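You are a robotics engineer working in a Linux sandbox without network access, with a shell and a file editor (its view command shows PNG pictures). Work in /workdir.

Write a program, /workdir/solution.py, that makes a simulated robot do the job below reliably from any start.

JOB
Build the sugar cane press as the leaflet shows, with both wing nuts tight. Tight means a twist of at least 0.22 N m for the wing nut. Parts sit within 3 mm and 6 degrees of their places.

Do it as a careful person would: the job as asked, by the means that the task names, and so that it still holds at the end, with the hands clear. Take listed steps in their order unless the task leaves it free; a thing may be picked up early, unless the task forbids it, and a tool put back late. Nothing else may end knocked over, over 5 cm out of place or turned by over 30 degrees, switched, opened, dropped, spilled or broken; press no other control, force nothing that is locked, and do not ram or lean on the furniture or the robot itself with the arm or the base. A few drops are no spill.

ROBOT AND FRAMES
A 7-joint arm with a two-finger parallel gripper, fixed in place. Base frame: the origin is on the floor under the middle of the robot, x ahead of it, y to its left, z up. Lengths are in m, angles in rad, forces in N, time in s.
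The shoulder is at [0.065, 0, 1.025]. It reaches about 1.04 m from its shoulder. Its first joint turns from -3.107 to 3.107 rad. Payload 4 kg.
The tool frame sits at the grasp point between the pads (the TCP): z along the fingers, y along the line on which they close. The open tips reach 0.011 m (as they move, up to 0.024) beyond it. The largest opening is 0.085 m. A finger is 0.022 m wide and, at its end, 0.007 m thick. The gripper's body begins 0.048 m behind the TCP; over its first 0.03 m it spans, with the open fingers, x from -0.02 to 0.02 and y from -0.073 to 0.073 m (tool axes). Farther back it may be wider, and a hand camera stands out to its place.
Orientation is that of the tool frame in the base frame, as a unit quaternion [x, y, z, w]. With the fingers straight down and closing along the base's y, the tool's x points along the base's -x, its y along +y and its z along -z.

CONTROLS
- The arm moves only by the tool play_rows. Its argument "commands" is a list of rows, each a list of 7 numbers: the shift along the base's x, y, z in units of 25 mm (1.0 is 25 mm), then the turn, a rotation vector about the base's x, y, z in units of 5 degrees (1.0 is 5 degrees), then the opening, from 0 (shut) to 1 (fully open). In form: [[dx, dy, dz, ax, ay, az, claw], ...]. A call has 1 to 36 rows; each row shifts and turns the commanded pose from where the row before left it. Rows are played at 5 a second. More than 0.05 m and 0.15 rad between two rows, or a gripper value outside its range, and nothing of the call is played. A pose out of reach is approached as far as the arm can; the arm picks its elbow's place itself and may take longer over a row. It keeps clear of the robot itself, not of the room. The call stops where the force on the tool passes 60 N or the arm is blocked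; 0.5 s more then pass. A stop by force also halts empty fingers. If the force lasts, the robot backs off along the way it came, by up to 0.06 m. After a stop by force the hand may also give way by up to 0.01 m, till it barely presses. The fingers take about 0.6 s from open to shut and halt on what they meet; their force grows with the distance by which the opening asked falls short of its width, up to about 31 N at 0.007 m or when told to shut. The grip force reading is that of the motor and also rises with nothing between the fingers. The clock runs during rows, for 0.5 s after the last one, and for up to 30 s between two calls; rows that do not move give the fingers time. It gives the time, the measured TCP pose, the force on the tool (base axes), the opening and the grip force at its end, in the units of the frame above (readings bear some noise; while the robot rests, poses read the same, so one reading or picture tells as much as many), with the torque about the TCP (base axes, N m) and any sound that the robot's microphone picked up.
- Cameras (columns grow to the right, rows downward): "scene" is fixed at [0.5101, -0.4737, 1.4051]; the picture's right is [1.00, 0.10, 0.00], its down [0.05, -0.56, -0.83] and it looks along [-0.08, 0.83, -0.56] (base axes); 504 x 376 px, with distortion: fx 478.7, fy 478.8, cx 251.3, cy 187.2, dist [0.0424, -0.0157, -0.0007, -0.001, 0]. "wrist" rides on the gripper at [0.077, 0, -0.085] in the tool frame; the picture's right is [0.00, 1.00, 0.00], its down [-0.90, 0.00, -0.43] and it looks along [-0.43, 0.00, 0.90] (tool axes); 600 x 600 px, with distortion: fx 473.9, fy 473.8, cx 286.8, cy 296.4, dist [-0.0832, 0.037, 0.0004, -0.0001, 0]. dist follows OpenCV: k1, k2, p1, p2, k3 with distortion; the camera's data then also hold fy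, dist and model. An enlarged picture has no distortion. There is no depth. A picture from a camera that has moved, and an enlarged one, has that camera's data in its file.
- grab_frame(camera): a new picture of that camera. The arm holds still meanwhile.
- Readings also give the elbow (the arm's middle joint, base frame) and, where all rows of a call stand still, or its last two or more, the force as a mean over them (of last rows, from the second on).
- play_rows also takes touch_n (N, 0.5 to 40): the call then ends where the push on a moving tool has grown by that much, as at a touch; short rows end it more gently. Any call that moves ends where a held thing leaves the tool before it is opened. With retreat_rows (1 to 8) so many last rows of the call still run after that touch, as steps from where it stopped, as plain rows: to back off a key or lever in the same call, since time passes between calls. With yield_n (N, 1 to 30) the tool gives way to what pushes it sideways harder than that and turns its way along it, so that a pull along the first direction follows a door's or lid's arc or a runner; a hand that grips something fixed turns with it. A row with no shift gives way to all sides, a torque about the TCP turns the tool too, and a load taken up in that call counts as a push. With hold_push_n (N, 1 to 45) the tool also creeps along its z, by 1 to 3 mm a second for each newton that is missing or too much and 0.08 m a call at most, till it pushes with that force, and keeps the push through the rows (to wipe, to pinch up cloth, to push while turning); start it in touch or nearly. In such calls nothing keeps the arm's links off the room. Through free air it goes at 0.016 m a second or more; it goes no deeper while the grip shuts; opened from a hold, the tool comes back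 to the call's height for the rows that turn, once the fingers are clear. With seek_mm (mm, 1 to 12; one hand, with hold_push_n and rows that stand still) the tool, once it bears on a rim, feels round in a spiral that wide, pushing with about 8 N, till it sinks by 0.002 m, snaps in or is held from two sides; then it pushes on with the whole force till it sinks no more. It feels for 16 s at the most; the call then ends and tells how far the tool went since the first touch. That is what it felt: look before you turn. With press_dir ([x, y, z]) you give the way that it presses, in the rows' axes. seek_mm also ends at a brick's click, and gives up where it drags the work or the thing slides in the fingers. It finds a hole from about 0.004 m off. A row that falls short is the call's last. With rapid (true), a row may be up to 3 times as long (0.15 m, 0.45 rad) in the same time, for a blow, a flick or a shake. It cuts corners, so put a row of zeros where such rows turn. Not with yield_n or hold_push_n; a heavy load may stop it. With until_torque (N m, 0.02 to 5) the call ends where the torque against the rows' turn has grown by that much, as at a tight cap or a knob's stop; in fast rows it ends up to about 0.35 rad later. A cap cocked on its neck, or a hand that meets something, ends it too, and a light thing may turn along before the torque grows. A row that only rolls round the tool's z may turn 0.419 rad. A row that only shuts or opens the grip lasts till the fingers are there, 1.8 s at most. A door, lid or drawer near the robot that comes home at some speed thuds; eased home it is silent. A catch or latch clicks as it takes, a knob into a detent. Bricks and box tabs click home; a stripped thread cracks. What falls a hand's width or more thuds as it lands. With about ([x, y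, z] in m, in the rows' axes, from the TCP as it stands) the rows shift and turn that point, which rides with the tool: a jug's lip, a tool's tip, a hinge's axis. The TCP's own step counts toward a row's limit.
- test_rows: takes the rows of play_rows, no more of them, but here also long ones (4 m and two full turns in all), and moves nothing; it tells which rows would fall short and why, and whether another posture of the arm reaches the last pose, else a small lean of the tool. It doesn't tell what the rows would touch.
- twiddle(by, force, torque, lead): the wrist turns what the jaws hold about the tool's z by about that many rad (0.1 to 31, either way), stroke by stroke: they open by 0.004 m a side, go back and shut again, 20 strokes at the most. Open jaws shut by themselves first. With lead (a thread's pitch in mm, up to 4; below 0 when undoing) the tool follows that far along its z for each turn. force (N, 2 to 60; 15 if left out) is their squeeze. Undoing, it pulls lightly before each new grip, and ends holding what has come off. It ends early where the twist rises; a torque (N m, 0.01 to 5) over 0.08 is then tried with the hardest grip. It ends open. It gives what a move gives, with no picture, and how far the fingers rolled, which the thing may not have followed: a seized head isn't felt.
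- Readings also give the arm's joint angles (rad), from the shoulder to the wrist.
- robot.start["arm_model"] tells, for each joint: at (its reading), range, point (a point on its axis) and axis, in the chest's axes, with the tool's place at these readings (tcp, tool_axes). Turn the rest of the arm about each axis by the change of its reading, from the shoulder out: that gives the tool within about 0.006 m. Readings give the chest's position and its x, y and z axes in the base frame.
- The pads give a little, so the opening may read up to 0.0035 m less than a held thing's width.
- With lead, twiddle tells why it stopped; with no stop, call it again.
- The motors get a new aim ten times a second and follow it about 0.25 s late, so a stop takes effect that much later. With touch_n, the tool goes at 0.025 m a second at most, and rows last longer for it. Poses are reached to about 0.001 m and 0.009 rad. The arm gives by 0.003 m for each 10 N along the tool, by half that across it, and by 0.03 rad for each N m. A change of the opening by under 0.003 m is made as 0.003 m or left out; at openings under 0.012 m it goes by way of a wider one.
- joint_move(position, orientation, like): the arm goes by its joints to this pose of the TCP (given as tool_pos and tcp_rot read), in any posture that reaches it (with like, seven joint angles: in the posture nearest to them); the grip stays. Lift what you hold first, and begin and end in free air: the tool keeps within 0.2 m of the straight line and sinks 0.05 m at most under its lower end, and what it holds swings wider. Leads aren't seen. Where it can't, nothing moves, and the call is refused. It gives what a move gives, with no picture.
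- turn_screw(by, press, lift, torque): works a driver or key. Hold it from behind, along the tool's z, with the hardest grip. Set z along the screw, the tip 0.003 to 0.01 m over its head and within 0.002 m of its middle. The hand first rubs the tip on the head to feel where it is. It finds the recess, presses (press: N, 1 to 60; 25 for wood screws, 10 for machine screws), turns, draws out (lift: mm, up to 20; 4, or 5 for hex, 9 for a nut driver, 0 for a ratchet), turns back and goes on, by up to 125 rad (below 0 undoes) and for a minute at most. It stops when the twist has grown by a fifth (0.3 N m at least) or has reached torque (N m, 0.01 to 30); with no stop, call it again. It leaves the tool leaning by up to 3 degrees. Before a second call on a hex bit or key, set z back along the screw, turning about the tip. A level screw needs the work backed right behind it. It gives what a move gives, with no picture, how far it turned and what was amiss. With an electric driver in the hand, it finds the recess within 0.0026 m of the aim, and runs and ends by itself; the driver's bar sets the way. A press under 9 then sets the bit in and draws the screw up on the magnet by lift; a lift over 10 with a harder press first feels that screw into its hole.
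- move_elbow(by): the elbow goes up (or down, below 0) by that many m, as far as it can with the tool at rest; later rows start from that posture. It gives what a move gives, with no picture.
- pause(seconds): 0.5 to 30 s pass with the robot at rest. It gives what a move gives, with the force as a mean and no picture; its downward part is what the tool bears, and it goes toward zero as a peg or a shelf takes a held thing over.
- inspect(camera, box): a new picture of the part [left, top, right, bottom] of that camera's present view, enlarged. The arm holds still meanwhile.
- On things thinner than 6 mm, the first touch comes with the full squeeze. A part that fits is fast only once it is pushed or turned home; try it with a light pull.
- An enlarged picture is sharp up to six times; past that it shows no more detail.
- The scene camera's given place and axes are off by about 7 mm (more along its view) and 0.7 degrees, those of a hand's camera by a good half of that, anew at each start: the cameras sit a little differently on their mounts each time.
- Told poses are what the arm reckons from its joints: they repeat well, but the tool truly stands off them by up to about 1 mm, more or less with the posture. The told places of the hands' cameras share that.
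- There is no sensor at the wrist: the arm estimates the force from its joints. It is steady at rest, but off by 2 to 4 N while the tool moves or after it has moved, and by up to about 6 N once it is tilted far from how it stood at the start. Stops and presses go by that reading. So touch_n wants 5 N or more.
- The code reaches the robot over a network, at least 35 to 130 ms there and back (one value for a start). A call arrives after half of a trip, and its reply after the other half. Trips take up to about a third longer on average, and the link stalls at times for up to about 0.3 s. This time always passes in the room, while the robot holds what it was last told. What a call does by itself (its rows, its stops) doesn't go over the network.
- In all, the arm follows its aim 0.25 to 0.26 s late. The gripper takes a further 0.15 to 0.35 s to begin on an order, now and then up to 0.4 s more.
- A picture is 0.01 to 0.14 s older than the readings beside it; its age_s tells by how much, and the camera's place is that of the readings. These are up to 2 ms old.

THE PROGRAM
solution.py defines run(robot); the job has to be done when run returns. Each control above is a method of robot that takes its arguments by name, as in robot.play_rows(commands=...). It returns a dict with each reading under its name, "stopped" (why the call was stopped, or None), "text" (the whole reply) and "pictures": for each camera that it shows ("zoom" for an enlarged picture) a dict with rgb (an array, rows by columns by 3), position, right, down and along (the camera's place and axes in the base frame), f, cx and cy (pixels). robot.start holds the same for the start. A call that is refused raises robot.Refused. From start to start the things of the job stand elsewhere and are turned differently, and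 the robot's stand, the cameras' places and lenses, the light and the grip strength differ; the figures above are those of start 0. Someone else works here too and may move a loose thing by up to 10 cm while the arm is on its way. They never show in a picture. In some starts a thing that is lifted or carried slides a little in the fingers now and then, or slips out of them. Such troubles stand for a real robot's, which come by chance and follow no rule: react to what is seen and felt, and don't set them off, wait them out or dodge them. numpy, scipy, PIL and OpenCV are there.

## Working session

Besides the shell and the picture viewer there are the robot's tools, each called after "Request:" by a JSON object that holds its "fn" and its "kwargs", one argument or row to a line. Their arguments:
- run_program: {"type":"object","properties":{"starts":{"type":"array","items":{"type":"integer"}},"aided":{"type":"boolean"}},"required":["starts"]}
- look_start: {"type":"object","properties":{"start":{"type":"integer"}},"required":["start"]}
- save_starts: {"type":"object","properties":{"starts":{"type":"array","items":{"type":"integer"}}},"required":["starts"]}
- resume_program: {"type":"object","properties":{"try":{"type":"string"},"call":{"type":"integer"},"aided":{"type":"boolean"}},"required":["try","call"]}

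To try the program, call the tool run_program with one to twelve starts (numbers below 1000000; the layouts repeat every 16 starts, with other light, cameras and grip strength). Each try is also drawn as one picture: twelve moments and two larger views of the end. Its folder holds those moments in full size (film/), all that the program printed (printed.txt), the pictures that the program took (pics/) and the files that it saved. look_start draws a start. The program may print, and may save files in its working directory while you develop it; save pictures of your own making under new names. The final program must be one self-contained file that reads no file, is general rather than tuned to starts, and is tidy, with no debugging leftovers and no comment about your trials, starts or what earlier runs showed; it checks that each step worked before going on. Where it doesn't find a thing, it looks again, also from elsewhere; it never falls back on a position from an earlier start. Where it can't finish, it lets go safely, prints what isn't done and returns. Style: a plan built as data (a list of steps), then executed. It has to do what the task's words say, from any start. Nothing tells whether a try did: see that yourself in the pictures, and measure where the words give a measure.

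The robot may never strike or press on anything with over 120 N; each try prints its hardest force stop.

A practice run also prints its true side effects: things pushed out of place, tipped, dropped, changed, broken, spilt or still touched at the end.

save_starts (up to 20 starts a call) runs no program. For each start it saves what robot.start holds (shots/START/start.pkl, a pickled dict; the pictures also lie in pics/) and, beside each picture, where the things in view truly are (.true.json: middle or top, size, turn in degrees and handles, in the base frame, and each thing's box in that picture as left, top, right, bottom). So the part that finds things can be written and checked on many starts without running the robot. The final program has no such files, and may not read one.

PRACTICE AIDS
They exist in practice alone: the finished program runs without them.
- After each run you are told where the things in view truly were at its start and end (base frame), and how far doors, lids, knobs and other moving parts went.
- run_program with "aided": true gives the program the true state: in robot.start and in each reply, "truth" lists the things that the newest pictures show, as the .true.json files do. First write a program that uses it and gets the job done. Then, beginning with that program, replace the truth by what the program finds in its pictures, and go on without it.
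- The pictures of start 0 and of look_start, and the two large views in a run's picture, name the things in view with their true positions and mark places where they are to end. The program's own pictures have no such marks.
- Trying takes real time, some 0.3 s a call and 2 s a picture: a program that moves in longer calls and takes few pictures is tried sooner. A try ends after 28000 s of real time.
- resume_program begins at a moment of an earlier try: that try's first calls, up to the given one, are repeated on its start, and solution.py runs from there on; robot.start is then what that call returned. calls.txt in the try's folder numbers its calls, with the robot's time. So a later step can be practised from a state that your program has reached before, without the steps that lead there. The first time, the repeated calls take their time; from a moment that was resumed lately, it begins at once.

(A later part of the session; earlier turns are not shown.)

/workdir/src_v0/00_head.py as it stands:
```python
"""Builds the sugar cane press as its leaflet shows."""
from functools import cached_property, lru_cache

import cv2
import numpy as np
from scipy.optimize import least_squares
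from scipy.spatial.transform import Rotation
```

Request:
{"fn": "resume_program", "kwargs": {
  "try": "024_start3",
  "call": 436
}}

```text
start 3: the program crashed; ended at 491 s after 23 calls; force stops 0; side effects: press board is still touched; tebu nut0 is still touched; picture: runs/026_start3/film.png
truly, at the start (base frame, m): red press base middle [0.4, 0.357, 0.817], turned -45.0 degrees; brass bush middle [-0.002, 0.525, 0.762], turned -54.0 degrees; brass bush middle [0.077, 0.588, 0.762], turned -28.0 degrees; fluted roller middle [0.171, 0.569, 0.816], turned -12.0 degrees; iron gear middle [0.664, 0.025, 0.758], turned -129.0 degrees; brass bush middle [0.104, 0.644, 0.762], turned 134.0 degrees; brass bush middle [0.103, 0.534, 0.762], turned 117.0 degrees; fluted roller middle [0.422, 0.515, 0.816], turned 125.0 degrees; iron gear middle [0.416, 0.072, 0.758], turned 167.0 degrees; brass bush middle [0.25, 0.559, 0.762], turned -49.0 degrees; brass bush middle [0.201, 0.655, 0.762], turned -148.0 degrees; fluted roller middle [0.327, 0.556, 0.816], turned -155.0 degrees; iron gear middle [0.538, 0.054, 0.758], turned 68.0 degrees; red top plate middle [0.647, 0.223, 0.766], turned -45.0 degrees; turning bar middle [0.293, 0.251, 0.787], turned -45.0 degrees; wing nut middle [0.567, 0.374, 0.76], turned 37.0 degrees
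truly, at the end (base frame, m): red press base middle [0.4, 0.357, 0.817], turned -45.0 degrees; brass bush middle [0.417, 0.331, 0.866], turned -55.0 degrees; brass bush middle [0.418, 0.375, 0.866], turned -53.0 degrees; fluted roller middle [0.417, 0.332, 0.84], turned -34.0 degrees; iron gear middle [0.664, 0.025, 0.758], turned -129.0 degrees; fluted roller middle [0.418, 0.374, 0.84], turned 136.0 degrees; iron gear middle [0.416, 0.072, 0.758], turned 167.0 degrees; fluted roller middle [0.374, 0.374, 0.84], turned -122.0 degrees; iron gear middle [0.538, 0.054, 0.758], turned 68.0 degrees; red top plate middle [0.407, 0.364, 0.862], turned -45.0 degrees; turning bar middle [0.293, 0.251, 0.787], turned -45.0 degrees; wing nut middle [0.551, 0.393, 0.763], turned 127.0 degrees; wing nut middle [0.492, -0.039, 0.749], turned 62.0 degrees; green work board middle [0.375, 0.332, 0.756], turned -45.0 degrees; bar rest middle [0.296, 0.254, 0.762], turned -45.0 degrees; cane press leaflet middle [0.389, 0.759, 0.873], turned -49.0 degrees
[474s c451]   study nut score 0.56 moved 3.4 tilt 90 [ 94.7 165.4   8.4] yaw 100.8 lean [12.6 89.1]
[474s c451]   plan w36.6 play 6.0 lean 22 up 28 3.7s
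[483s c453]    pick nut 0.60 shift [ 0.  -0.3 -0. ] turn [-0.4 -0.3 -0.7]
[486s c455]    guarded8 free left [-0.3  0.2 -0.1] F [-1.6 -1.2  2.7]
[488s c457]    guarded6 free left [0.  0.5 1.2] F [-1.  -0.6  2. ]
[491s c459]    call play_rows stop: stopped in row 1: the held thing left the tool; the commanded pose is now the measured one F [-1.1 -1.   0.2] gap 4.1 q3 0.20 
Traceback (most recent call last):
  File "solution.py", line 1788, in run
    b.fetch('nut',b.seat(step)); S=b.aim(step); _save(b,'aimed'); st(a,'aimed'); _pk.dump(S,open('S.pkl','wb'))
    ~~~~~~~^^^^^^^^^^^^^^^^^^^^
  File "solution.py", line 1515, in fetch
    self.pick(part, grip)
    ~~~~~~~~~^^^^^^^^^^^^
  File "solution.py", line 1459, in pick
    self.check_hold()
    ~~~~~~~~~~~~~~~^^
  File "solution.py", line 1412, in check_hold
    raise Trouble(f"the {kind} is not in the fingers")
<run_path>.Trouble: the nut is not in the fingers
```

```bash
cd /workdir && cut -c1-250 $(ls -d runs/* | tail -1)/printed.txt | head -60
```

```text
[474s c451]   study nut score 0.56 moved 3.4 tilt 90 [ 94.7 165.4   8.4] yaw 100.8 lean [12.6 89.1]
[474s c451]   plan w36.6 play 6.0 lean 22 up 28 3.7s
[483s c453]    pick nut 0.60 shift [ 0.  -0.3 -0. ] turn [-0.4 -0.3 -0.7]
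[486s c455]    guarded8 free left [-0.3  0.2 -0.1] F [-1.6 -1.2  2.7]
[488s c457]    guarded6 free left [0.  0.5 1.2] F [-1.  -0.6  2. ]
[491s c459]    call play_rows stop: stopped in row 1: the held thing left the tool; the commanded pose is now the measured one F [-1.1 -1.   0.2] gap 4.1 q3 0.20 
Traceback (most recent call last):
  File "solution.py", line 1788, in run
    b.fetch('nut',b.seat(step)); S=b.aim(step); _save(b,'aimed'); st(a,'aimed'); _pk.dump(S,open('S.pkl','wb'))
    ~~~~~~~^^^^^^^^^^^^^^^^^^^^
  File "solution.py", line 1515, in fetch
    self.pick(part, grip)
    ~~~~~~~~~^^^^^^^^^^^^
  File "solution.py", line 1459, in pick
    self.check_hold()
    ~~~~~~~~~~~~~~~^^
  File "solution.py", line 1412, in check_hold
    raise Trouble(f"the {kind} is not in the fingers")
<run_path>.Trouble: the nut is not in the fingers
```

```bash
cd /workdir && cat dev/mont.py; ls runs/026_start3 runs/026_start3/film runs/026_start3/pics | head -70; tail -25 runs/026_start3/calls.txt
```

```text
import sys, numpy as np
from PIL import Image, ImageDraw
def mont(files,out,cols=3,size=None):
    ims=[Image.open(f).convert('RGB') for f in files]
    w=size or max(i.size[0] for i in ims); h=size or max(i.size[1] for i in ims)
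    rows=(len(ims)+cols-1)//cols
    M=Image.new('RGB',(w*cols,h*rows))
    for k,(i,f) in enumerate(zip(ims,files)):
        if size: i.thumbnail((size,size))
        ImageDraw.Draw(i).text((3,3),f.split('/')[-1],fill=(255,255,0))
        M.paste(i,(w*(k%cols),h*(k//cols)))
    M.save(out)
if __name__=='__main__':
    mont(sys.argv[4:],sys.argv[1],int(sys.argv[2]),int(sys.argv[3]) or None)
runs/026_start3:
calls.txt
film
film.png
pics
printed.txt
solution.py
v0451_study.jpg
v0453_pick.jpg

runs/026_start3/film:
00_464s.png
01_464s.png
02_464s.png
03_489s.png
04_489s.png
05_489s.png
06_489s.png
07_489s.png
08_489s.png
09_491s.png
10_491s.png
11_491s.png

runs/026_start3/pics:
481_zoom.json
481_zoom.png
483_zoom.json
483_zoom.png
484_zoom.json
484_zoom.png
485_zoom.json
485_zoom.png
486_zoom.json
486_zoom.png
487_zoom.json
487_zoom.png
488_zoom.json
488_zoom.png
489_zoom.json
489_zoom.png
490_zoom.json
490_zoom.png
491_zoom.json
491_zoom.png
492_zoom.json
492_zoom.png
494_zoom.json
494_zoom.png
496_zoom.json
496_zoom.png
498_zoom.json
498_zoom.png
435 464.1 s play_rows
436 464.2 s inspect
437 466.5 s play_rows
438 466.6 s inspect
439 466.9 s inspect
440 467.2 s inspect
441 467.7 s inspect
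442 468.1 s inspect
443 468.4 s inspect
444 469.1 s inspect
445 469.4 s inspect
446 469.8 s inspect
447 470.2 s inspect
448 471.8 s play_rows
449 471.9 s inspect
450 473.6 s play_rows
451 473.8 s inspect
452 483.1 s play_rows
453 483.2 s inspect
454 484.3 s play_rows
455 485.9 s play_rows
456 487.5 s play_rows
457 488.3 s play_rows
458 489.1 s play_rows
459 491.2 s play_rows
```

View /workdir/runs/026_start3/film.png

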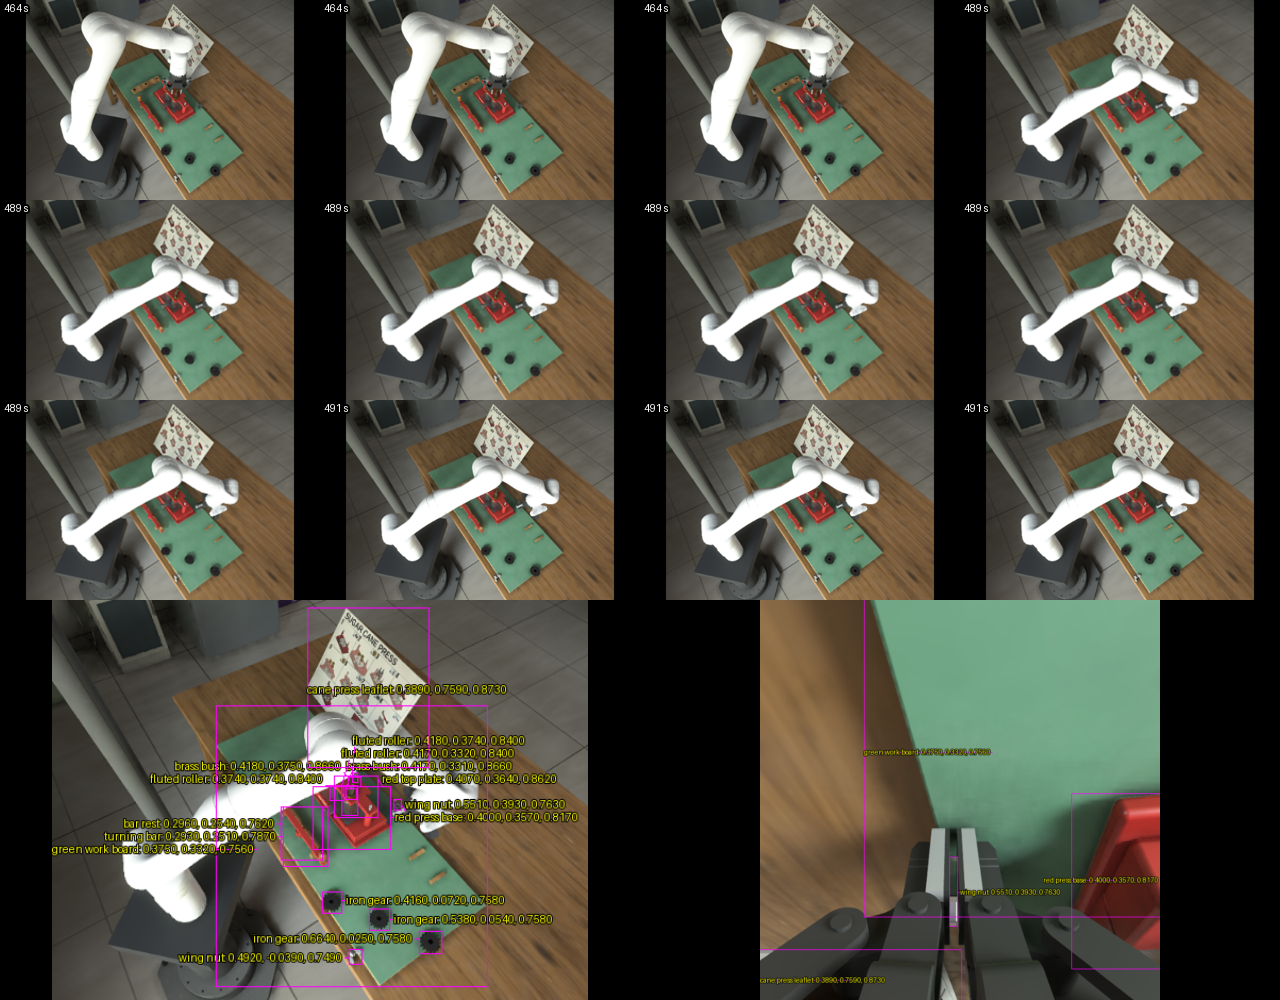

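```bash
cd /workdir && wc -l src/* dev/*.py && cat src/00_head.py src/10_geometry.py src/20_shapes.py
```

```text
    13 src/00_head.py
   246 src/10_geometry.py
    79 src/20_shapes.py
   186 src/30_vision.py
   118 src/40_arm.py
   100 src/50_bench.py
   225 src/55_grips.py
   420 src/60_scout.py
   135 src/70_handler.py
   161 src/80_builder.py
    19 dev/b1.py
    10 dev/b2.py
    17 dev/board0.py
     8 dev/build.py
    21 dev/c1.py
    49 dev/dims.py
    13 dev/dims2.py
     2 dev/env.py
    17 dev/hand.py
    24 dev/leaf0.py
    45 dev/lib0.py
    73 dev/lib1.py
    96 dev/log.py
    14 dev/mont.py
    44 dev/p1.py
    11 dev/p2.py
    11 dev/p3.py
    12 dev/r1.py
    16 dev/rec.py
    26 dev/recl.py
    21 dev/s1.py
    31 dev/s2.py
    33 dev/shapes0.py
     1 dev/t1.py
     8 dev/t2.py
    36 dev/tools.py
    14 dev/x1.py
    24 dev/x2.py
    25 dev/x3.py
    11 dev/x4.py
   112 dev/xlib.py
  2527 total
"""Builds the sugar cane press as its leaflet shows."""
from collections import Counter
from contextlib import contextmanager
from functools import cached_property, lru_cache
from heapq import heapify, heappop, heappush
from itertools import product
from typing import NamedTuple

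import cv2
import numpy as np
from scipy.optimize import least_squares
from scipy.spatial.transform import Rotation

# ---------------------------------------------------------------- geometry
MM = 0.001
DEG = np.pi / 180
EYE = np.eye(3)
UP = EYE[2]
DOWN = np.diag([-1.0, 1.0, -1.0])
inv = np.linalg.inv
norm = np.linalg.norm


def rot(vector):
    return cv2.Rodrigues(np.array(vector, float))[0]


def rx(angle):
    return rot([angle, 0, 0])


def ry(angle):
    return rot([0, angle, 0])


def rz(angle):
    return rot([0, 0, angle])


def rotvec(R):
    return Rotation.from_matrix(R[:3, :3]).as_rotvec()


def pose(t=(0, 0, 0), R=EYE):
    T = np.eye(4)
    T[:3, :3], T[:3, 3] = R, t
    return T


def apply(T, points):
    return np.asarray(points, float) @ T[:3, :3].T + T[:3, 3]


def apply_each(poses, points):
    return points @ poses[:, :3, :3].transpose(0, 2, 1) + poses[:, None, :3, 3]


def shifted(T, by):
    return pose(T[:3, 3] + by, T[:3, :3])


def turned(T, R, about):
    return pose(R @ (T[:3, 3] - about) + about, R @ T[:3, :3])


def unit(v):
    return v / np.maximum(norm(v, axis=-1, keepdims=True), 1e-12)


def wrap(angle, period=2 * np.pi):
    return (angle + period / 2) % period - period / 2


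def yaw_of(T):
    return np.arctan2(T[1, 0] - T[0, 1], T[0, 0] + T[1, 1])


def tilt_of(T):
    return np.arccos(np.clip(T[2, 2], -1, 1))


def between(a, b):
    return np.arccos(np.clip(a @ b, -1, 1))


def swing(a, b, most=np.pi):
    """The shortest rotation that takes direction a to direction b, or toward it by that much at most."""
    return rot(unit(np.cross(a, b)) * min(between(a, b), most))


def circle(r, x=0.0, y=0.0, n=40):
    a = np.arange(n) * 2 * np.pi / n
    return np.c_[x + r * np.cos(a), y + r * np.sin(a)]


def rect(w, h, x=0.0, y=0.0):
    return np.array([[-w, -h], [w, -h], [w, h], [-w, h]]) / 2 + [x, y]


def along_loop(loop, step):
    """Points about a step apart on a closed line, and the line's direction at each."""
    ends = np.roll(loop, -1, 0)
    counts = np.maximum(1, np.round(norm(ends - loop, axis=1) / step + 0.0137)).astype(int)
    side = np.repeat(np.arange(len(loop)), counts)
    share = np.concatenate([(np.arange(n) + 0.5) / n for n in counts])[:, None]
    return loop[side] + share * (ends - loop)[side], unit(ends - loop)[side]


class Solid:
    """A body made from a flat figure. Given in mm, kept in m."""

    def __init__(self, loops, low, high, frame):
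        self.loops = [np.array(loop, float) * MM for loop in loops]
        self.low, self.high = np.array(low) * MM, np.array(high) * MM
        self.frame = pose(frame[:3, 3] * MM, frame[:3, :3])
        self.into = inv(self.frame)

    @cached_property
    def field(self):
        corner = self.loops[0].min(0)
        cell = max(np.ptp(self.loops[0], axis=0).max() / 400, 0.08 * MM)
        corner = corner - 30 * cell
        size = ((self.loops[0].max(0) - corner) / cell).astype(int) + 30
        mask = np.zeros(size[::-1], np.uint8)
        cv2.fillPoly(mask, [np.round((p - corner) / cell * 16).astype(np.int32) for p in self.loops], 1, shift=4)
        signed = cv2.distanceTransform(1 - mask, cv2.DIST_L2, 5) - cv2.distanceTransform(mask, cv2.DIST_L2, 5)
        return corner, cell, size, (signed + mask * 1.5) * cell

    def flat_distance(self, u, v):
        corner, cell, size, signed = self.field
        u, v = (u - corner[0]) / cell + 0.5, (v - corner[1]) / cell + 0.5
        i, j = np.clip(u, 0, size[0] - 1), np.clip(v, 0, size[1] - 1)
        inner = signed[j.astype(int), i.astype(int)]
        return np.maximum(inner, 0.7 * inner) + cell * np.hypot(u - i, v - j)

    def hides(self, points, eye):
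        """Which of the points are out of sight of the eye because of this body."""
        p = apply(self.into, points)
        ray = unit(apply(self.into, eye) - p)
        ray[np.abs(ray) < 1e-9] = 1e-9
        a, b = (self.low - p) / ray, (self.high - p) / ray
        enter, leave = np.maximum(np.minimum(a, b).max(1), 0.4 * MM), np.maximum(a, b).min(1)
        hidden = leave > enter
        if hidden.any():
            t = enter[hidden, None] + (leave - enter)[hidden, None] * np.linspace(0.1, 0.99, 14) ** 1.7
            hidden[hidden] = self.distance(p[hidden, None] + t[..., None] * ray[hidden, None]).min(1) < -0.1 * MM
        return hidden


class Slab(Solid):
    """An outline with holes, drawn out along z."""

    def __init__(self, outline, z0, z1, holes=(), frame=pose()):
        outline = np.array(outline, float)
        super().__init__([outline, *holes], [*outline.min(0), z0], [*outline.max(0), z1], frame)

    def distance(self, p):
        side = self.flat_distance(p[..., 0], p[..., 1])
        end = np.maximum(self.low[2] - p[..., 2], p[..., 2] - self.high[2])
        return np.where((side > 0) & (end > 0), np.hypot(side, end), np.maximum(side, end))

    def edges(self, step):
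        z0, z1 = self.low[2], self.high[2]
        n = max(1, round((z1 - z0) / step + 0.0137))
        for loop in self.loops:
            p, t = along_loop(loop, step)
            for z in (z0, z1):
                yield np.c_[p, np.full(len(p), z)], np.c_[t, np.zeros(len(p))]
            if len(loop) < 16:
                z = z0 + (np.arange(n) + 0.5) / n * (z1 - z0)
                yield np.c_[np.repeat(loop, n, 0), np.tile(z, len(loop))], np.tile(UP, (n * len(loop), 1))

    def limbs(self, eye, step):
        return []


class Lathe(Solid):
    """A profile of (radius, z) points, spun about z."""

    def __init__(self, profile, frame=pose()):
        self.profile = np.array(profile, float)
        r, z = self.profile.T
        figure = np.c_[np.where(r == 0, -3, r), z]
        super().__init__([figure], [-r.max(), -r.max(), z.min()], [r.max(), r.max(), z.max()], frame)
        self.profile *= MM

    def distance(self, p):
        return self.flat_distance(np.hypot(p[..., 0], p[..., 1]), p[..., 2])

    def edges(self, step):
        for r, z in self.profile[self.profile[:, 0] > 0]:
            c = circle(1, n=max(16, round(2 * np.pi * r / step)))
            yield np.c_[c * r, np.full(len(c), z)], np.c_[-c[:, 1], c[:, 0], np.zeros(len(c))]

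    def limbs(self, eye, step):
        """The outlines of the round sides, which shift with the eye."""
        for (r0, z0), (r1, z1) in zip(self.profile, self.profile[1:]):
            if r0 == r1 and z1 > z0 and norm(eye[:2]) > 1.5 * r0:
                n = max(2, round((z1 - z0) / step + 0.0137))
                z = z0 + (np.arange(n) + 0.5) / n * (z1 - z0)
                for side in (1, -1):
                    a = np.arctan2(eye[1], eye[0]) + side * np.arccos(r0 / norm(eye[:2]))
                    yield np.c_[np.full(n, r0 * np.cos(a)), np.full(n, r0 * np.sin(a)), z], np.tile(UP, (n, 1))


def box(x0, x1, y0, y1, z0, z1):
    return Slab(rect(x1 - x0, y1 - y0, (x0 + x1) / 2, (y0 + y1) / 2), z0, z1)


class Shape:
    """Solids that make up one rigid part."""

    def __init__(self, solids, step, folds=1):
        self.solids, self.step, self.folds = solids, step * MM, folds
        self.points, self.tangents = self.gather(lambda s: s.edges(self.step))
        self.low, self.high = self.points.min(0), self.points.max(0)
        self.middle = (self.low + self.high) / 2
        self.radius = norm(self.points - self.middle, axis=1).max()

    def gather(self, lines_of):
        lines = [(apply(s.frame, p), t @ s.frame[:3, :3].T) for s in self.solids for p, t in lines_of(s)]
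        return [np.concatenate([np.zeros((0, 3))] + [line[k] for line in lines]) for k in (0, 1)]

    def lines(self, eye):
        p, t = self.gather(lambda s: s.limbs(apply(s.into, eye), self.step))
        return np.r_[self.points, p], np.r_[self.tangents, t]

    def distance(self, points):
        return np.min([s.distance(apply(s.into, points)) for s in self.solids], 0)

    def hides(self, points, eye):
        hidden = np.zeros(len(points), bool)
        for s in self.solids:
            hidden[~hidden] = s.hides(points[~hidden], eye)
        return hidden


class Thing:
    """A shape at a place."""

    def __init__(self, kind, T, shape=None):
        self.kind, self.T, self.shape, self.score = kind, T, shape or SHAPES[kind], 0.0

    @property
    def middle(self):
        return apply(self.T, self.shape.middle)

    @property
    def points(self):
        return apply(self.T, self.shape.points)

    def distance(self, points):
        return self.shape.distance(apply(inv(self.T), points))

    def hides(self, points, eye):
        into = inv(self.T)
        return self.shape.hides(apply(into, points), apply(into, eye))


# ---------------------------------------------------------------- the kit and the hand (mm)
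KING, LEFT, RIGHT = (0, 15.55), (-31.11, -15.55), (31.11, -15.55)
AXLES, STUDS = (KING, LEFT, RIGHT), ((-92, 0), (92, 0))


def gear_outline():
    angles = (np.arange(16)[:, None] * 22.5 + [-7.7, -2.45, 2.45, 7.7]).ravel() * DEG
    return np.tile([19, 24.35, 24.35, 19], 16)[:, None] * np.c_[np.cos(angles), np.sin(angles)]


def plate_outline():
    half = [(106, 15), (52, 15), (52, 34), (-52, 34), (-52, 15), (-106, 15)]
    return half + [(-x, -y) for x, y in half]


def peg(x, y, *profile):
    return Lathe([(0, profile[0][1]), *profile, (0, profile[-1][1])], pose([x, y, 0]))


WING = [(7.1, 2.3), (12, 4), (19, 14), (17.9, 21.6), (12, 21.6), (6.6, 11.9)]
BORES = [circle(10.8, *at) for at in AXLES]
SHAPES = {
    "base": Shape([box(-125, 125, -62, 62, 0, 7.9), Slab(rect(223.4, 111.8), 7.9, 32.4, [rect(131.8, 100)]),
                   Slab(rect(131.8, 100), 7.9, 28.6, BORES), box(-11, 11, -82, -56, 24, 31)]
                  + [peg(*at, (9.5, 32.4), (9.5, 99.2), (3.9, 99.5), (3.9, 124.5), (3, 125.7)) for at in STUDS], 3),
    "bush": Shape([Lathe([(7.3, 0), (9.2, 0), (10.4, 1.2), (10.4, 11.6), (15, 11.6), (15, 19.6), (8.85, 19.6),
                          (7.3, 18.1)])], 1.5, 0),
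    "roller": Shape([peg(0, 0, (5.5, 0), (7, 1.5), (7, 18.2), (20.5, 18.2), (20.5, 77.9), (7, 77.9), (7, 98.8)),
                     Slab(rect(9.4, 9.4), 99.8, 127.7)], 2, 4),
    "plate": Shape([Slab(plate_outline(), 0, 12, BORES + [circle(4.63, *at, 20) for at in STUDS])], 3),
    "nut": Shape([Lathe([(4.3, 0), (8.45, 0), (8.45, 11.9), (4.3, 11.9)])]
                 + [Slab(WING, -1.65, 1.65, frame=pose(R=rz(a) @ rx(np.pi / 2))) for a in (0, np.pi)], 1.2, 2),
    "gear": Shape([Slab(gear_outline(), 0, 12, [rect(10.23, 10.23)])], 1.5, 4),
    "bar": Shape([box(-124, 124, -8.8, 8.8, 20, 30), peg(0, 0, (13, 0), (13, 20))]
                 + [peg(x, 0, (10.9, 30), (10.9, 65), (6, 70)) for x in (-113, 113)], 3, 2),
    "board": Shape([box(-430, 430, -170, 170, -12, 0)], 8, 2),
    "leaflet": Shape([Slab(rect(420, 304, 0, 152), -3, 0, frame=pose(R=rx(61 * DEG))), box(-210, 210, 8, 175, 0, 2)], 8),
    "holders": Shape([Slab(rect(32.4, 192, -200, -20), 0, 20, [circle(7.4, -200, y, 20) for y in (-100, -20, 60)]),
                      box(-86, -74, -131, -99, 0, 20), box(74, 86, -131, -99, 0, 20), box(-74, 74, -99, -91, 0, 8),
                      box(190, 350, 101, 129, 0, 8)], 4),
}


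def fingertip(gap):
    """How far the tips reach beyond the TCP at this opening."""
    return np.interp(gap, [0.013, 0.030, 0.047, 0.068, 0.085], [0.0243, 0.0237, 0.022, 0.0173, 0.011])


def hand_boxes(gap):
    """The hand in the tool frame, as boxes; the first four are the fingers."""
    g, tip = gap / 2 / MM, fingertip(gap) / MM
    right = [(-11, 11, g, g + 7.5, tip - 38, tip), (-8, 8, g + 7.5, g + 14, tip - 40, tip - 7),
             (-14, 14, g, g + 31, tip - 60, tip - 39)]
    pairs = [b for x0, x1, y0, y1, z0, z1 in right for b in ((x0, x1, y0, y1, z0, z1), (x0, x1, -y1, -y0, z0, z1))]
    return pairs + [(-20, 20, -73, 73, -106, -48), (-56, -32, -16, 16, -124, -87), (66, 100, -20, 20, -140, -87),
                    (30, 79, -45, 45, -172, -140), (-42, 42, -42, 42, -350, -106)]


@lru_cache(None)
def hand_shape(gap_mm):
    """What the fingers hide from the hand camera."""
    return Shape([box(*(np.array(b) + [-1, 1, -0.3, 0.3, -1, 1])) for b in hand_boxes(gap_mm * MM)[:6]], 50)


@lru_cache(None)
def hand_points(gap_mm, coarse=1):
    """Points on the hand's skin, and the room that each one needs."""
    points, room = [], []
    for n, limits in enumerate(hand_boxes(gap_mm * MM)):
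        step = coarse * (4.5 if n < 4 else 9 if n < 6 else 16)
        axes = [np.linspace(a, b, int((b - a) / step) + 2) for a, b in np.reshape(limits, (3, 2))]
        grid = np.stack(np.meshgrid(*axes, indexing="ij"), -1)
        skin = np.ones(grid.shape[:3], bool)
        skin[1:-1, 1:-1, 1:-1] = False
        points.append(grid[skin] * MM)
        room.append(np.full(skin.sum(), 0 if n < 4 else 3 * MM if n < 6 else 7 * MM))
    return np.concatenate(points), np.concatenate(room)
```

```bash
cd /workdir && cat src/40_arm.py src/50_bench.py
```

```text
# ---------------------------------------------------------------- the arm
UPPER_ARM, FOREARM, WRIST = 0.4208, 0.3143, 0.3095
NEAREST, FARTHEST = 0.26, 0.722
OPEN = 0.085


class Trouble(Exception):
    """A step did not work out."""


class Arm:
    """Moves the tool, takes pictures and keeps the latest readings."""

    def __init__(self, robot):
        self.robot, self.state, self.asked_gap = robot, robot.start, OPEN
        points = np.array(robot.start["arm_model"]["point"]) + robot.start["chest position"]
        self.shoulder = np.r_[points[0, :2], points[1, 2]]
        self.lens = robot.start["pictures"]["wrist"]
        self.camera = Camera()
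        self.mount = inv(self.T) @ View(self.lens, self.camera).told

    @property
    def T(self):
        return pose(self.state["tool_pos"], Rotation.from_quat(self.state["tcp_rot"]).as_matrix())

    @property
    def gap(self):
        return self.state["finger_gap"]

    @property
    def q(self):
        return np.array(self.state["joint angles"])

    def wrist(self, T):
        return T[:3, 3] - WRIST * T[:3, 2] - self.shoulder

    def joints(self, T):
        """The joint angles for this pose with the elbow up."""
        w = self.wrist(T)
        q1 = np.arctan2(w[1], w[0])
        q4 = np.arccos(np.clip((w @ w - UPPER_ARM ** 2 - FOREARM ** 2) / (2 * UPPER_ARM * FOREARM), -1, 1))
        q2 = np.arctan2(norm(w[:2]), w[2]) - np.arctan2(FOREARM * np.sin(q4), UPPER_ARM + FOREARM * np.cos(q4))
        M = (rz(q1) @ ry(q2 + q4)).T @ T[:3, :3]
        q5, q6, q7 = -np.arctan2(M[1, 2], M[0, 2]), tilt_of(M), wrap(np.pi - np.arctan2(M[2, 1], -M[2, 0]))
        return np.array([q1, q2, 0, q4, q5, q6, q7])

    def reaches(self, T):
        q = self.joints(T)
        return NEAREST <= norm(self.wrist(T)) <= FARTHEST and 0.24 < q[5] < 1.95 and abs(q[4]) < 1.9 and abs(q[6]) < 2.9

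    def within_reach(self, T):
        """The pose, drawn toward the robot or away from it as far as need be."""
        w = self.wrist(T)
        low, high = np.sqrt(np.maximum(np.array([NEAREST + MM, FARTHEST - MM]) ** 2 - w[2] ** 2, 0.04))
        return shifted(T, np.r_[unit(w[:2]) * np.clip(norm(w[:2]), low, high) - w[:2], 0])

    def leaning(self, T, point, rise):
        """The pose, leant outward about the point if that is needed to reach it and that much above it."""
        for _ in range(2):
            w = self.wrist(T) + UP * rise
            lean = np.clip((norm(w) - FARTHEST + MM) / WRIST, 0, 3 * DEG)
            T = turned(T, rot(unit(np.cross(w, UP)) * lean), point)
        return T

    def call(self, control, **arguments):
        self.state = getattr(self.robot, control)(**arguments)
        return self.state["stopped"]

    def rows(self, poses, step, turn):
        rows, last = [], self.T
        for T in poses:
            shift, spin = T[:3, 3] - last[:3, 3], rotvec(T @ inv(last))
            n = int(np.ceil(max(norm(shift) / step, norm(spin) / turn, 1e-6)))
            rows += [[*(shift / n / 0.025), *(spin / n / (5 * DEG)), self.asked_gap / OPEN]] * n
            last = T
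        return np.array(rows).tolist()

    def follow(self, *poses, step=0.04, turn=0.14, **options):
        """Goes through the poses in straight lines; tells why it was stopped, if it was.

        A careful move that ends pressing on something eases off again.
        """
        rows = self.rows(poses, step, turn)
        for i in range(0, len(rows), 36):
            if self.call("play_rows", commands=rows[i:i + 36], **options):
                return self.state["stopped"]
        short = self.T[:3, 3] - poses[-1][:3, 3]
        if "touch_n" in options and norm(short) > 1.2 * MM:
            self.call("play_rows", commands=self.rows([shifted(self.T, short * (1 - 0.4 * MM / norm(short)))], step, turn))
        return None

    def jump(self, T):
        """Goes by the joints, which also brings the elbow back up; tells whether it could."""
        try:
            return not self.call("joint_move", position=T[:3, 3].tolist(), like=self.joints(T).tolist(),
                                 orientation=Rotation.from_matrix(T[:3, :3]).as_quat().tolist())
        except self.robot.Refused:
            return False

    def grip(self, gap):
        self.asked_gap = float(np.clip(gap, 0, OPEN))
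        self.call("play_rows", commands=[[0, 0, 0, 0, 0, 0, self.asked_gap / OPEN]])

    def look(self, point=None, radius=0.0):
        """A picture from the hand camera: the whole view, or enlarged round a point."""
        lens, size = self.lens, np.array(self.lens["rgb"].shape[1::-1])
        half, middle = size.min() / 2, size / 2
        if point is not None:
            p = apply(inv(self.T @ self.mount @ self.camera.error), point)
            flat = p[:2] / max(p[2], 0.02)
            r2 = min(flat @ flat, 1.0)
            half = np.clip(lens["f"] * radius / max(p[2], 0.02), size.min() / 12, half)
            middle = lens["f"] * flat * (1 + lens["dist"][0] * r2 + lens["dist"][1] * r2 * r2) + [lens["cx"], lens["cy"]]
            middle = np.clip(middle, half, size - half)
        reply = self.robot.inspect(camera="wrist", box=[*(middle - half).tolist(), *(middle + half).tolist()])
        return View(reply["pictures"]["zoom"], self.camera, Thing("hand", self.T, hand_shape(round(self.gap / MM))))


# ---------------------------------------------------------------- the bench, and ways across it
BOARD_THICKNESS = 0.012
SLACK = {"board": 0.6 * MM, "holders": 2 * MM, "leaflet": 8 * MM, "base": 0.5 * MM}


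class Bench:
    """What stands where on the table."""

    def __init__(self, board):
        self.board = board
        self.fixed = [board, Thing("holders", board.T)]
        self.loose, self.built, self.front = [], [], 0.25

    @property
    def top(self):
        return self.board.T[2, 3]

    @property
    def things(self):
        return self.fixed + self.built + self.loose

    def around(self, thing):
        """The things that could hide some of this one."""
        return [t for t in self.things if t is not thing and t is not self.board
                and norm(t.middle - thing.middle) < t.shape.radius + thing.shape.radius + 0.1]

    def room(self, points, need=0.0, enough=0.03):
        """How far the points keep from everything, beyond what they need; for several sets of points, one value each."""
        need = np.broadcast_to(need, points.shape[:-1])
        room = np.minimum(enough, points[..., 2] - need - (self.top - BOARD_THICKNESS) - SLACK["board"])
        low, high = points.reshape(-1, 3).min(0), points.reshape(-1, 3).max(0)
        for thing in self.things:
            if norm(thing.middle - np.clip(thing.middle, low, high)) < thing.shape.radius + need.max() + enough + 0.01:
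                extra = need + SLACK.get(thing.kind, 2 * MM if thing in self.loose else 0.5 * MM)
                own = apply(inv(thing.T), points)
                near = np.maximum(thing.shape.low - own, own - thing.shape.high).max(-1) - extra < room
                room[near] = np.minimum(room[near], thing.shape.distance(own[near]) - extra[near])
        return room.min(-1)

    def hand_room(self, T, gap, enough=0.03):
        points, need = hand_points(round(gap / MM))
        return self.room(apply(T, points), need, enough)

    @contextmanager
    def without(self, part):
        self.loose.remove(part)
        try:
            yield
        finally:
            self.loose.append(part)


def lean_and_heading(T):
    lean = swing(-UP, T[:3, 2])
    return rotvec(lean), yaw_of(lean.T @ T[:3, :3] @ DOWN)


def tool_pose(at, heading, lean=(0, 0, 0)):
    return pose(at, rot(lean) @ rz(heading) @ DOWN)


def crossing(arm, start, goal):
    """Poses from the start to the goal, turning whichever way keeps the last joint inside its range."""
    (lean0, heading0), (lean1, heading1) = lean_and_heading(start), lean_and_heading(goal)
    shift, ways = goal[:3, 3] - start[:3, 3], []
    for turn in wrap(heading1 - heading0) + np.array([0, -2, 2]) * np.pi:
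        n = int(max(norm(shift) / 0.036, np.hypot(turn, norm(lean1 - lean0)) / 0.125)) + 1
        way = [arm.within_reach(tool_pose(start[:3, 3] + s * shift, heading0 + s * turn, lean0 + s * (lean1 - lean0)))
               for s in np.linspace(0, 1, n + 1)]
        end = arm.q[6] + wrap(np.diff([arm.joints(T)[6] for T in [arm.T, *way]])).sum()
        ways.append((abs(end), way))
    return min(ways, key=lambda w: w[0])[1]


def column(arm, T, height):
    """Poses from this one straight up to that height, as far as the reach allows."""
    n = int(np.ceil((height - T[2, 3]) / 0.036))
    return [arm.within_reach(shifted(T, UP * (height - T[2, 3]) * i / n)) for i in range(1, n + 1)]


def route(arm, bench, goal, load=np.zeros((0, 3))):
    """The lowest way up, across and down to the goal that keeps the hand and its load clear."""
    start, best = arm.T, (-np.inf, None)
    points, need = hand_points(round(max(arm.gap, arm.asked_gap) / MM))
    points, need = np.r_[points[::2], load], np.r_[need[::2], np.zeros(len(load))]
    for height in max(start[2, 3], goal[2, 3]) + np.arange(0, 0.33, 0.03):
        up, down = column(arm, start, height), column(arm, goal, height)[::-1]
        way = up + crossing(arm, ([start] + up)[-1], (down + [goal])[0])[1:-1] + down
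        spare = 0.0
        for T in way:
            aside = min(norm((T - end)[:2, 3]) + 0.05 * norm(rotvec(T @ inv(end))) for end in (start, goal))
            wanted = min(0.025, 0.5 * aside - 0.004)
            spare = min(spare, bench.room(apply(T, points), need, wanted) - wanted)
        if spare > best[0]:
            best = spare, way + [goal]
        if spare >= 0:
            break
    return best[1]
```

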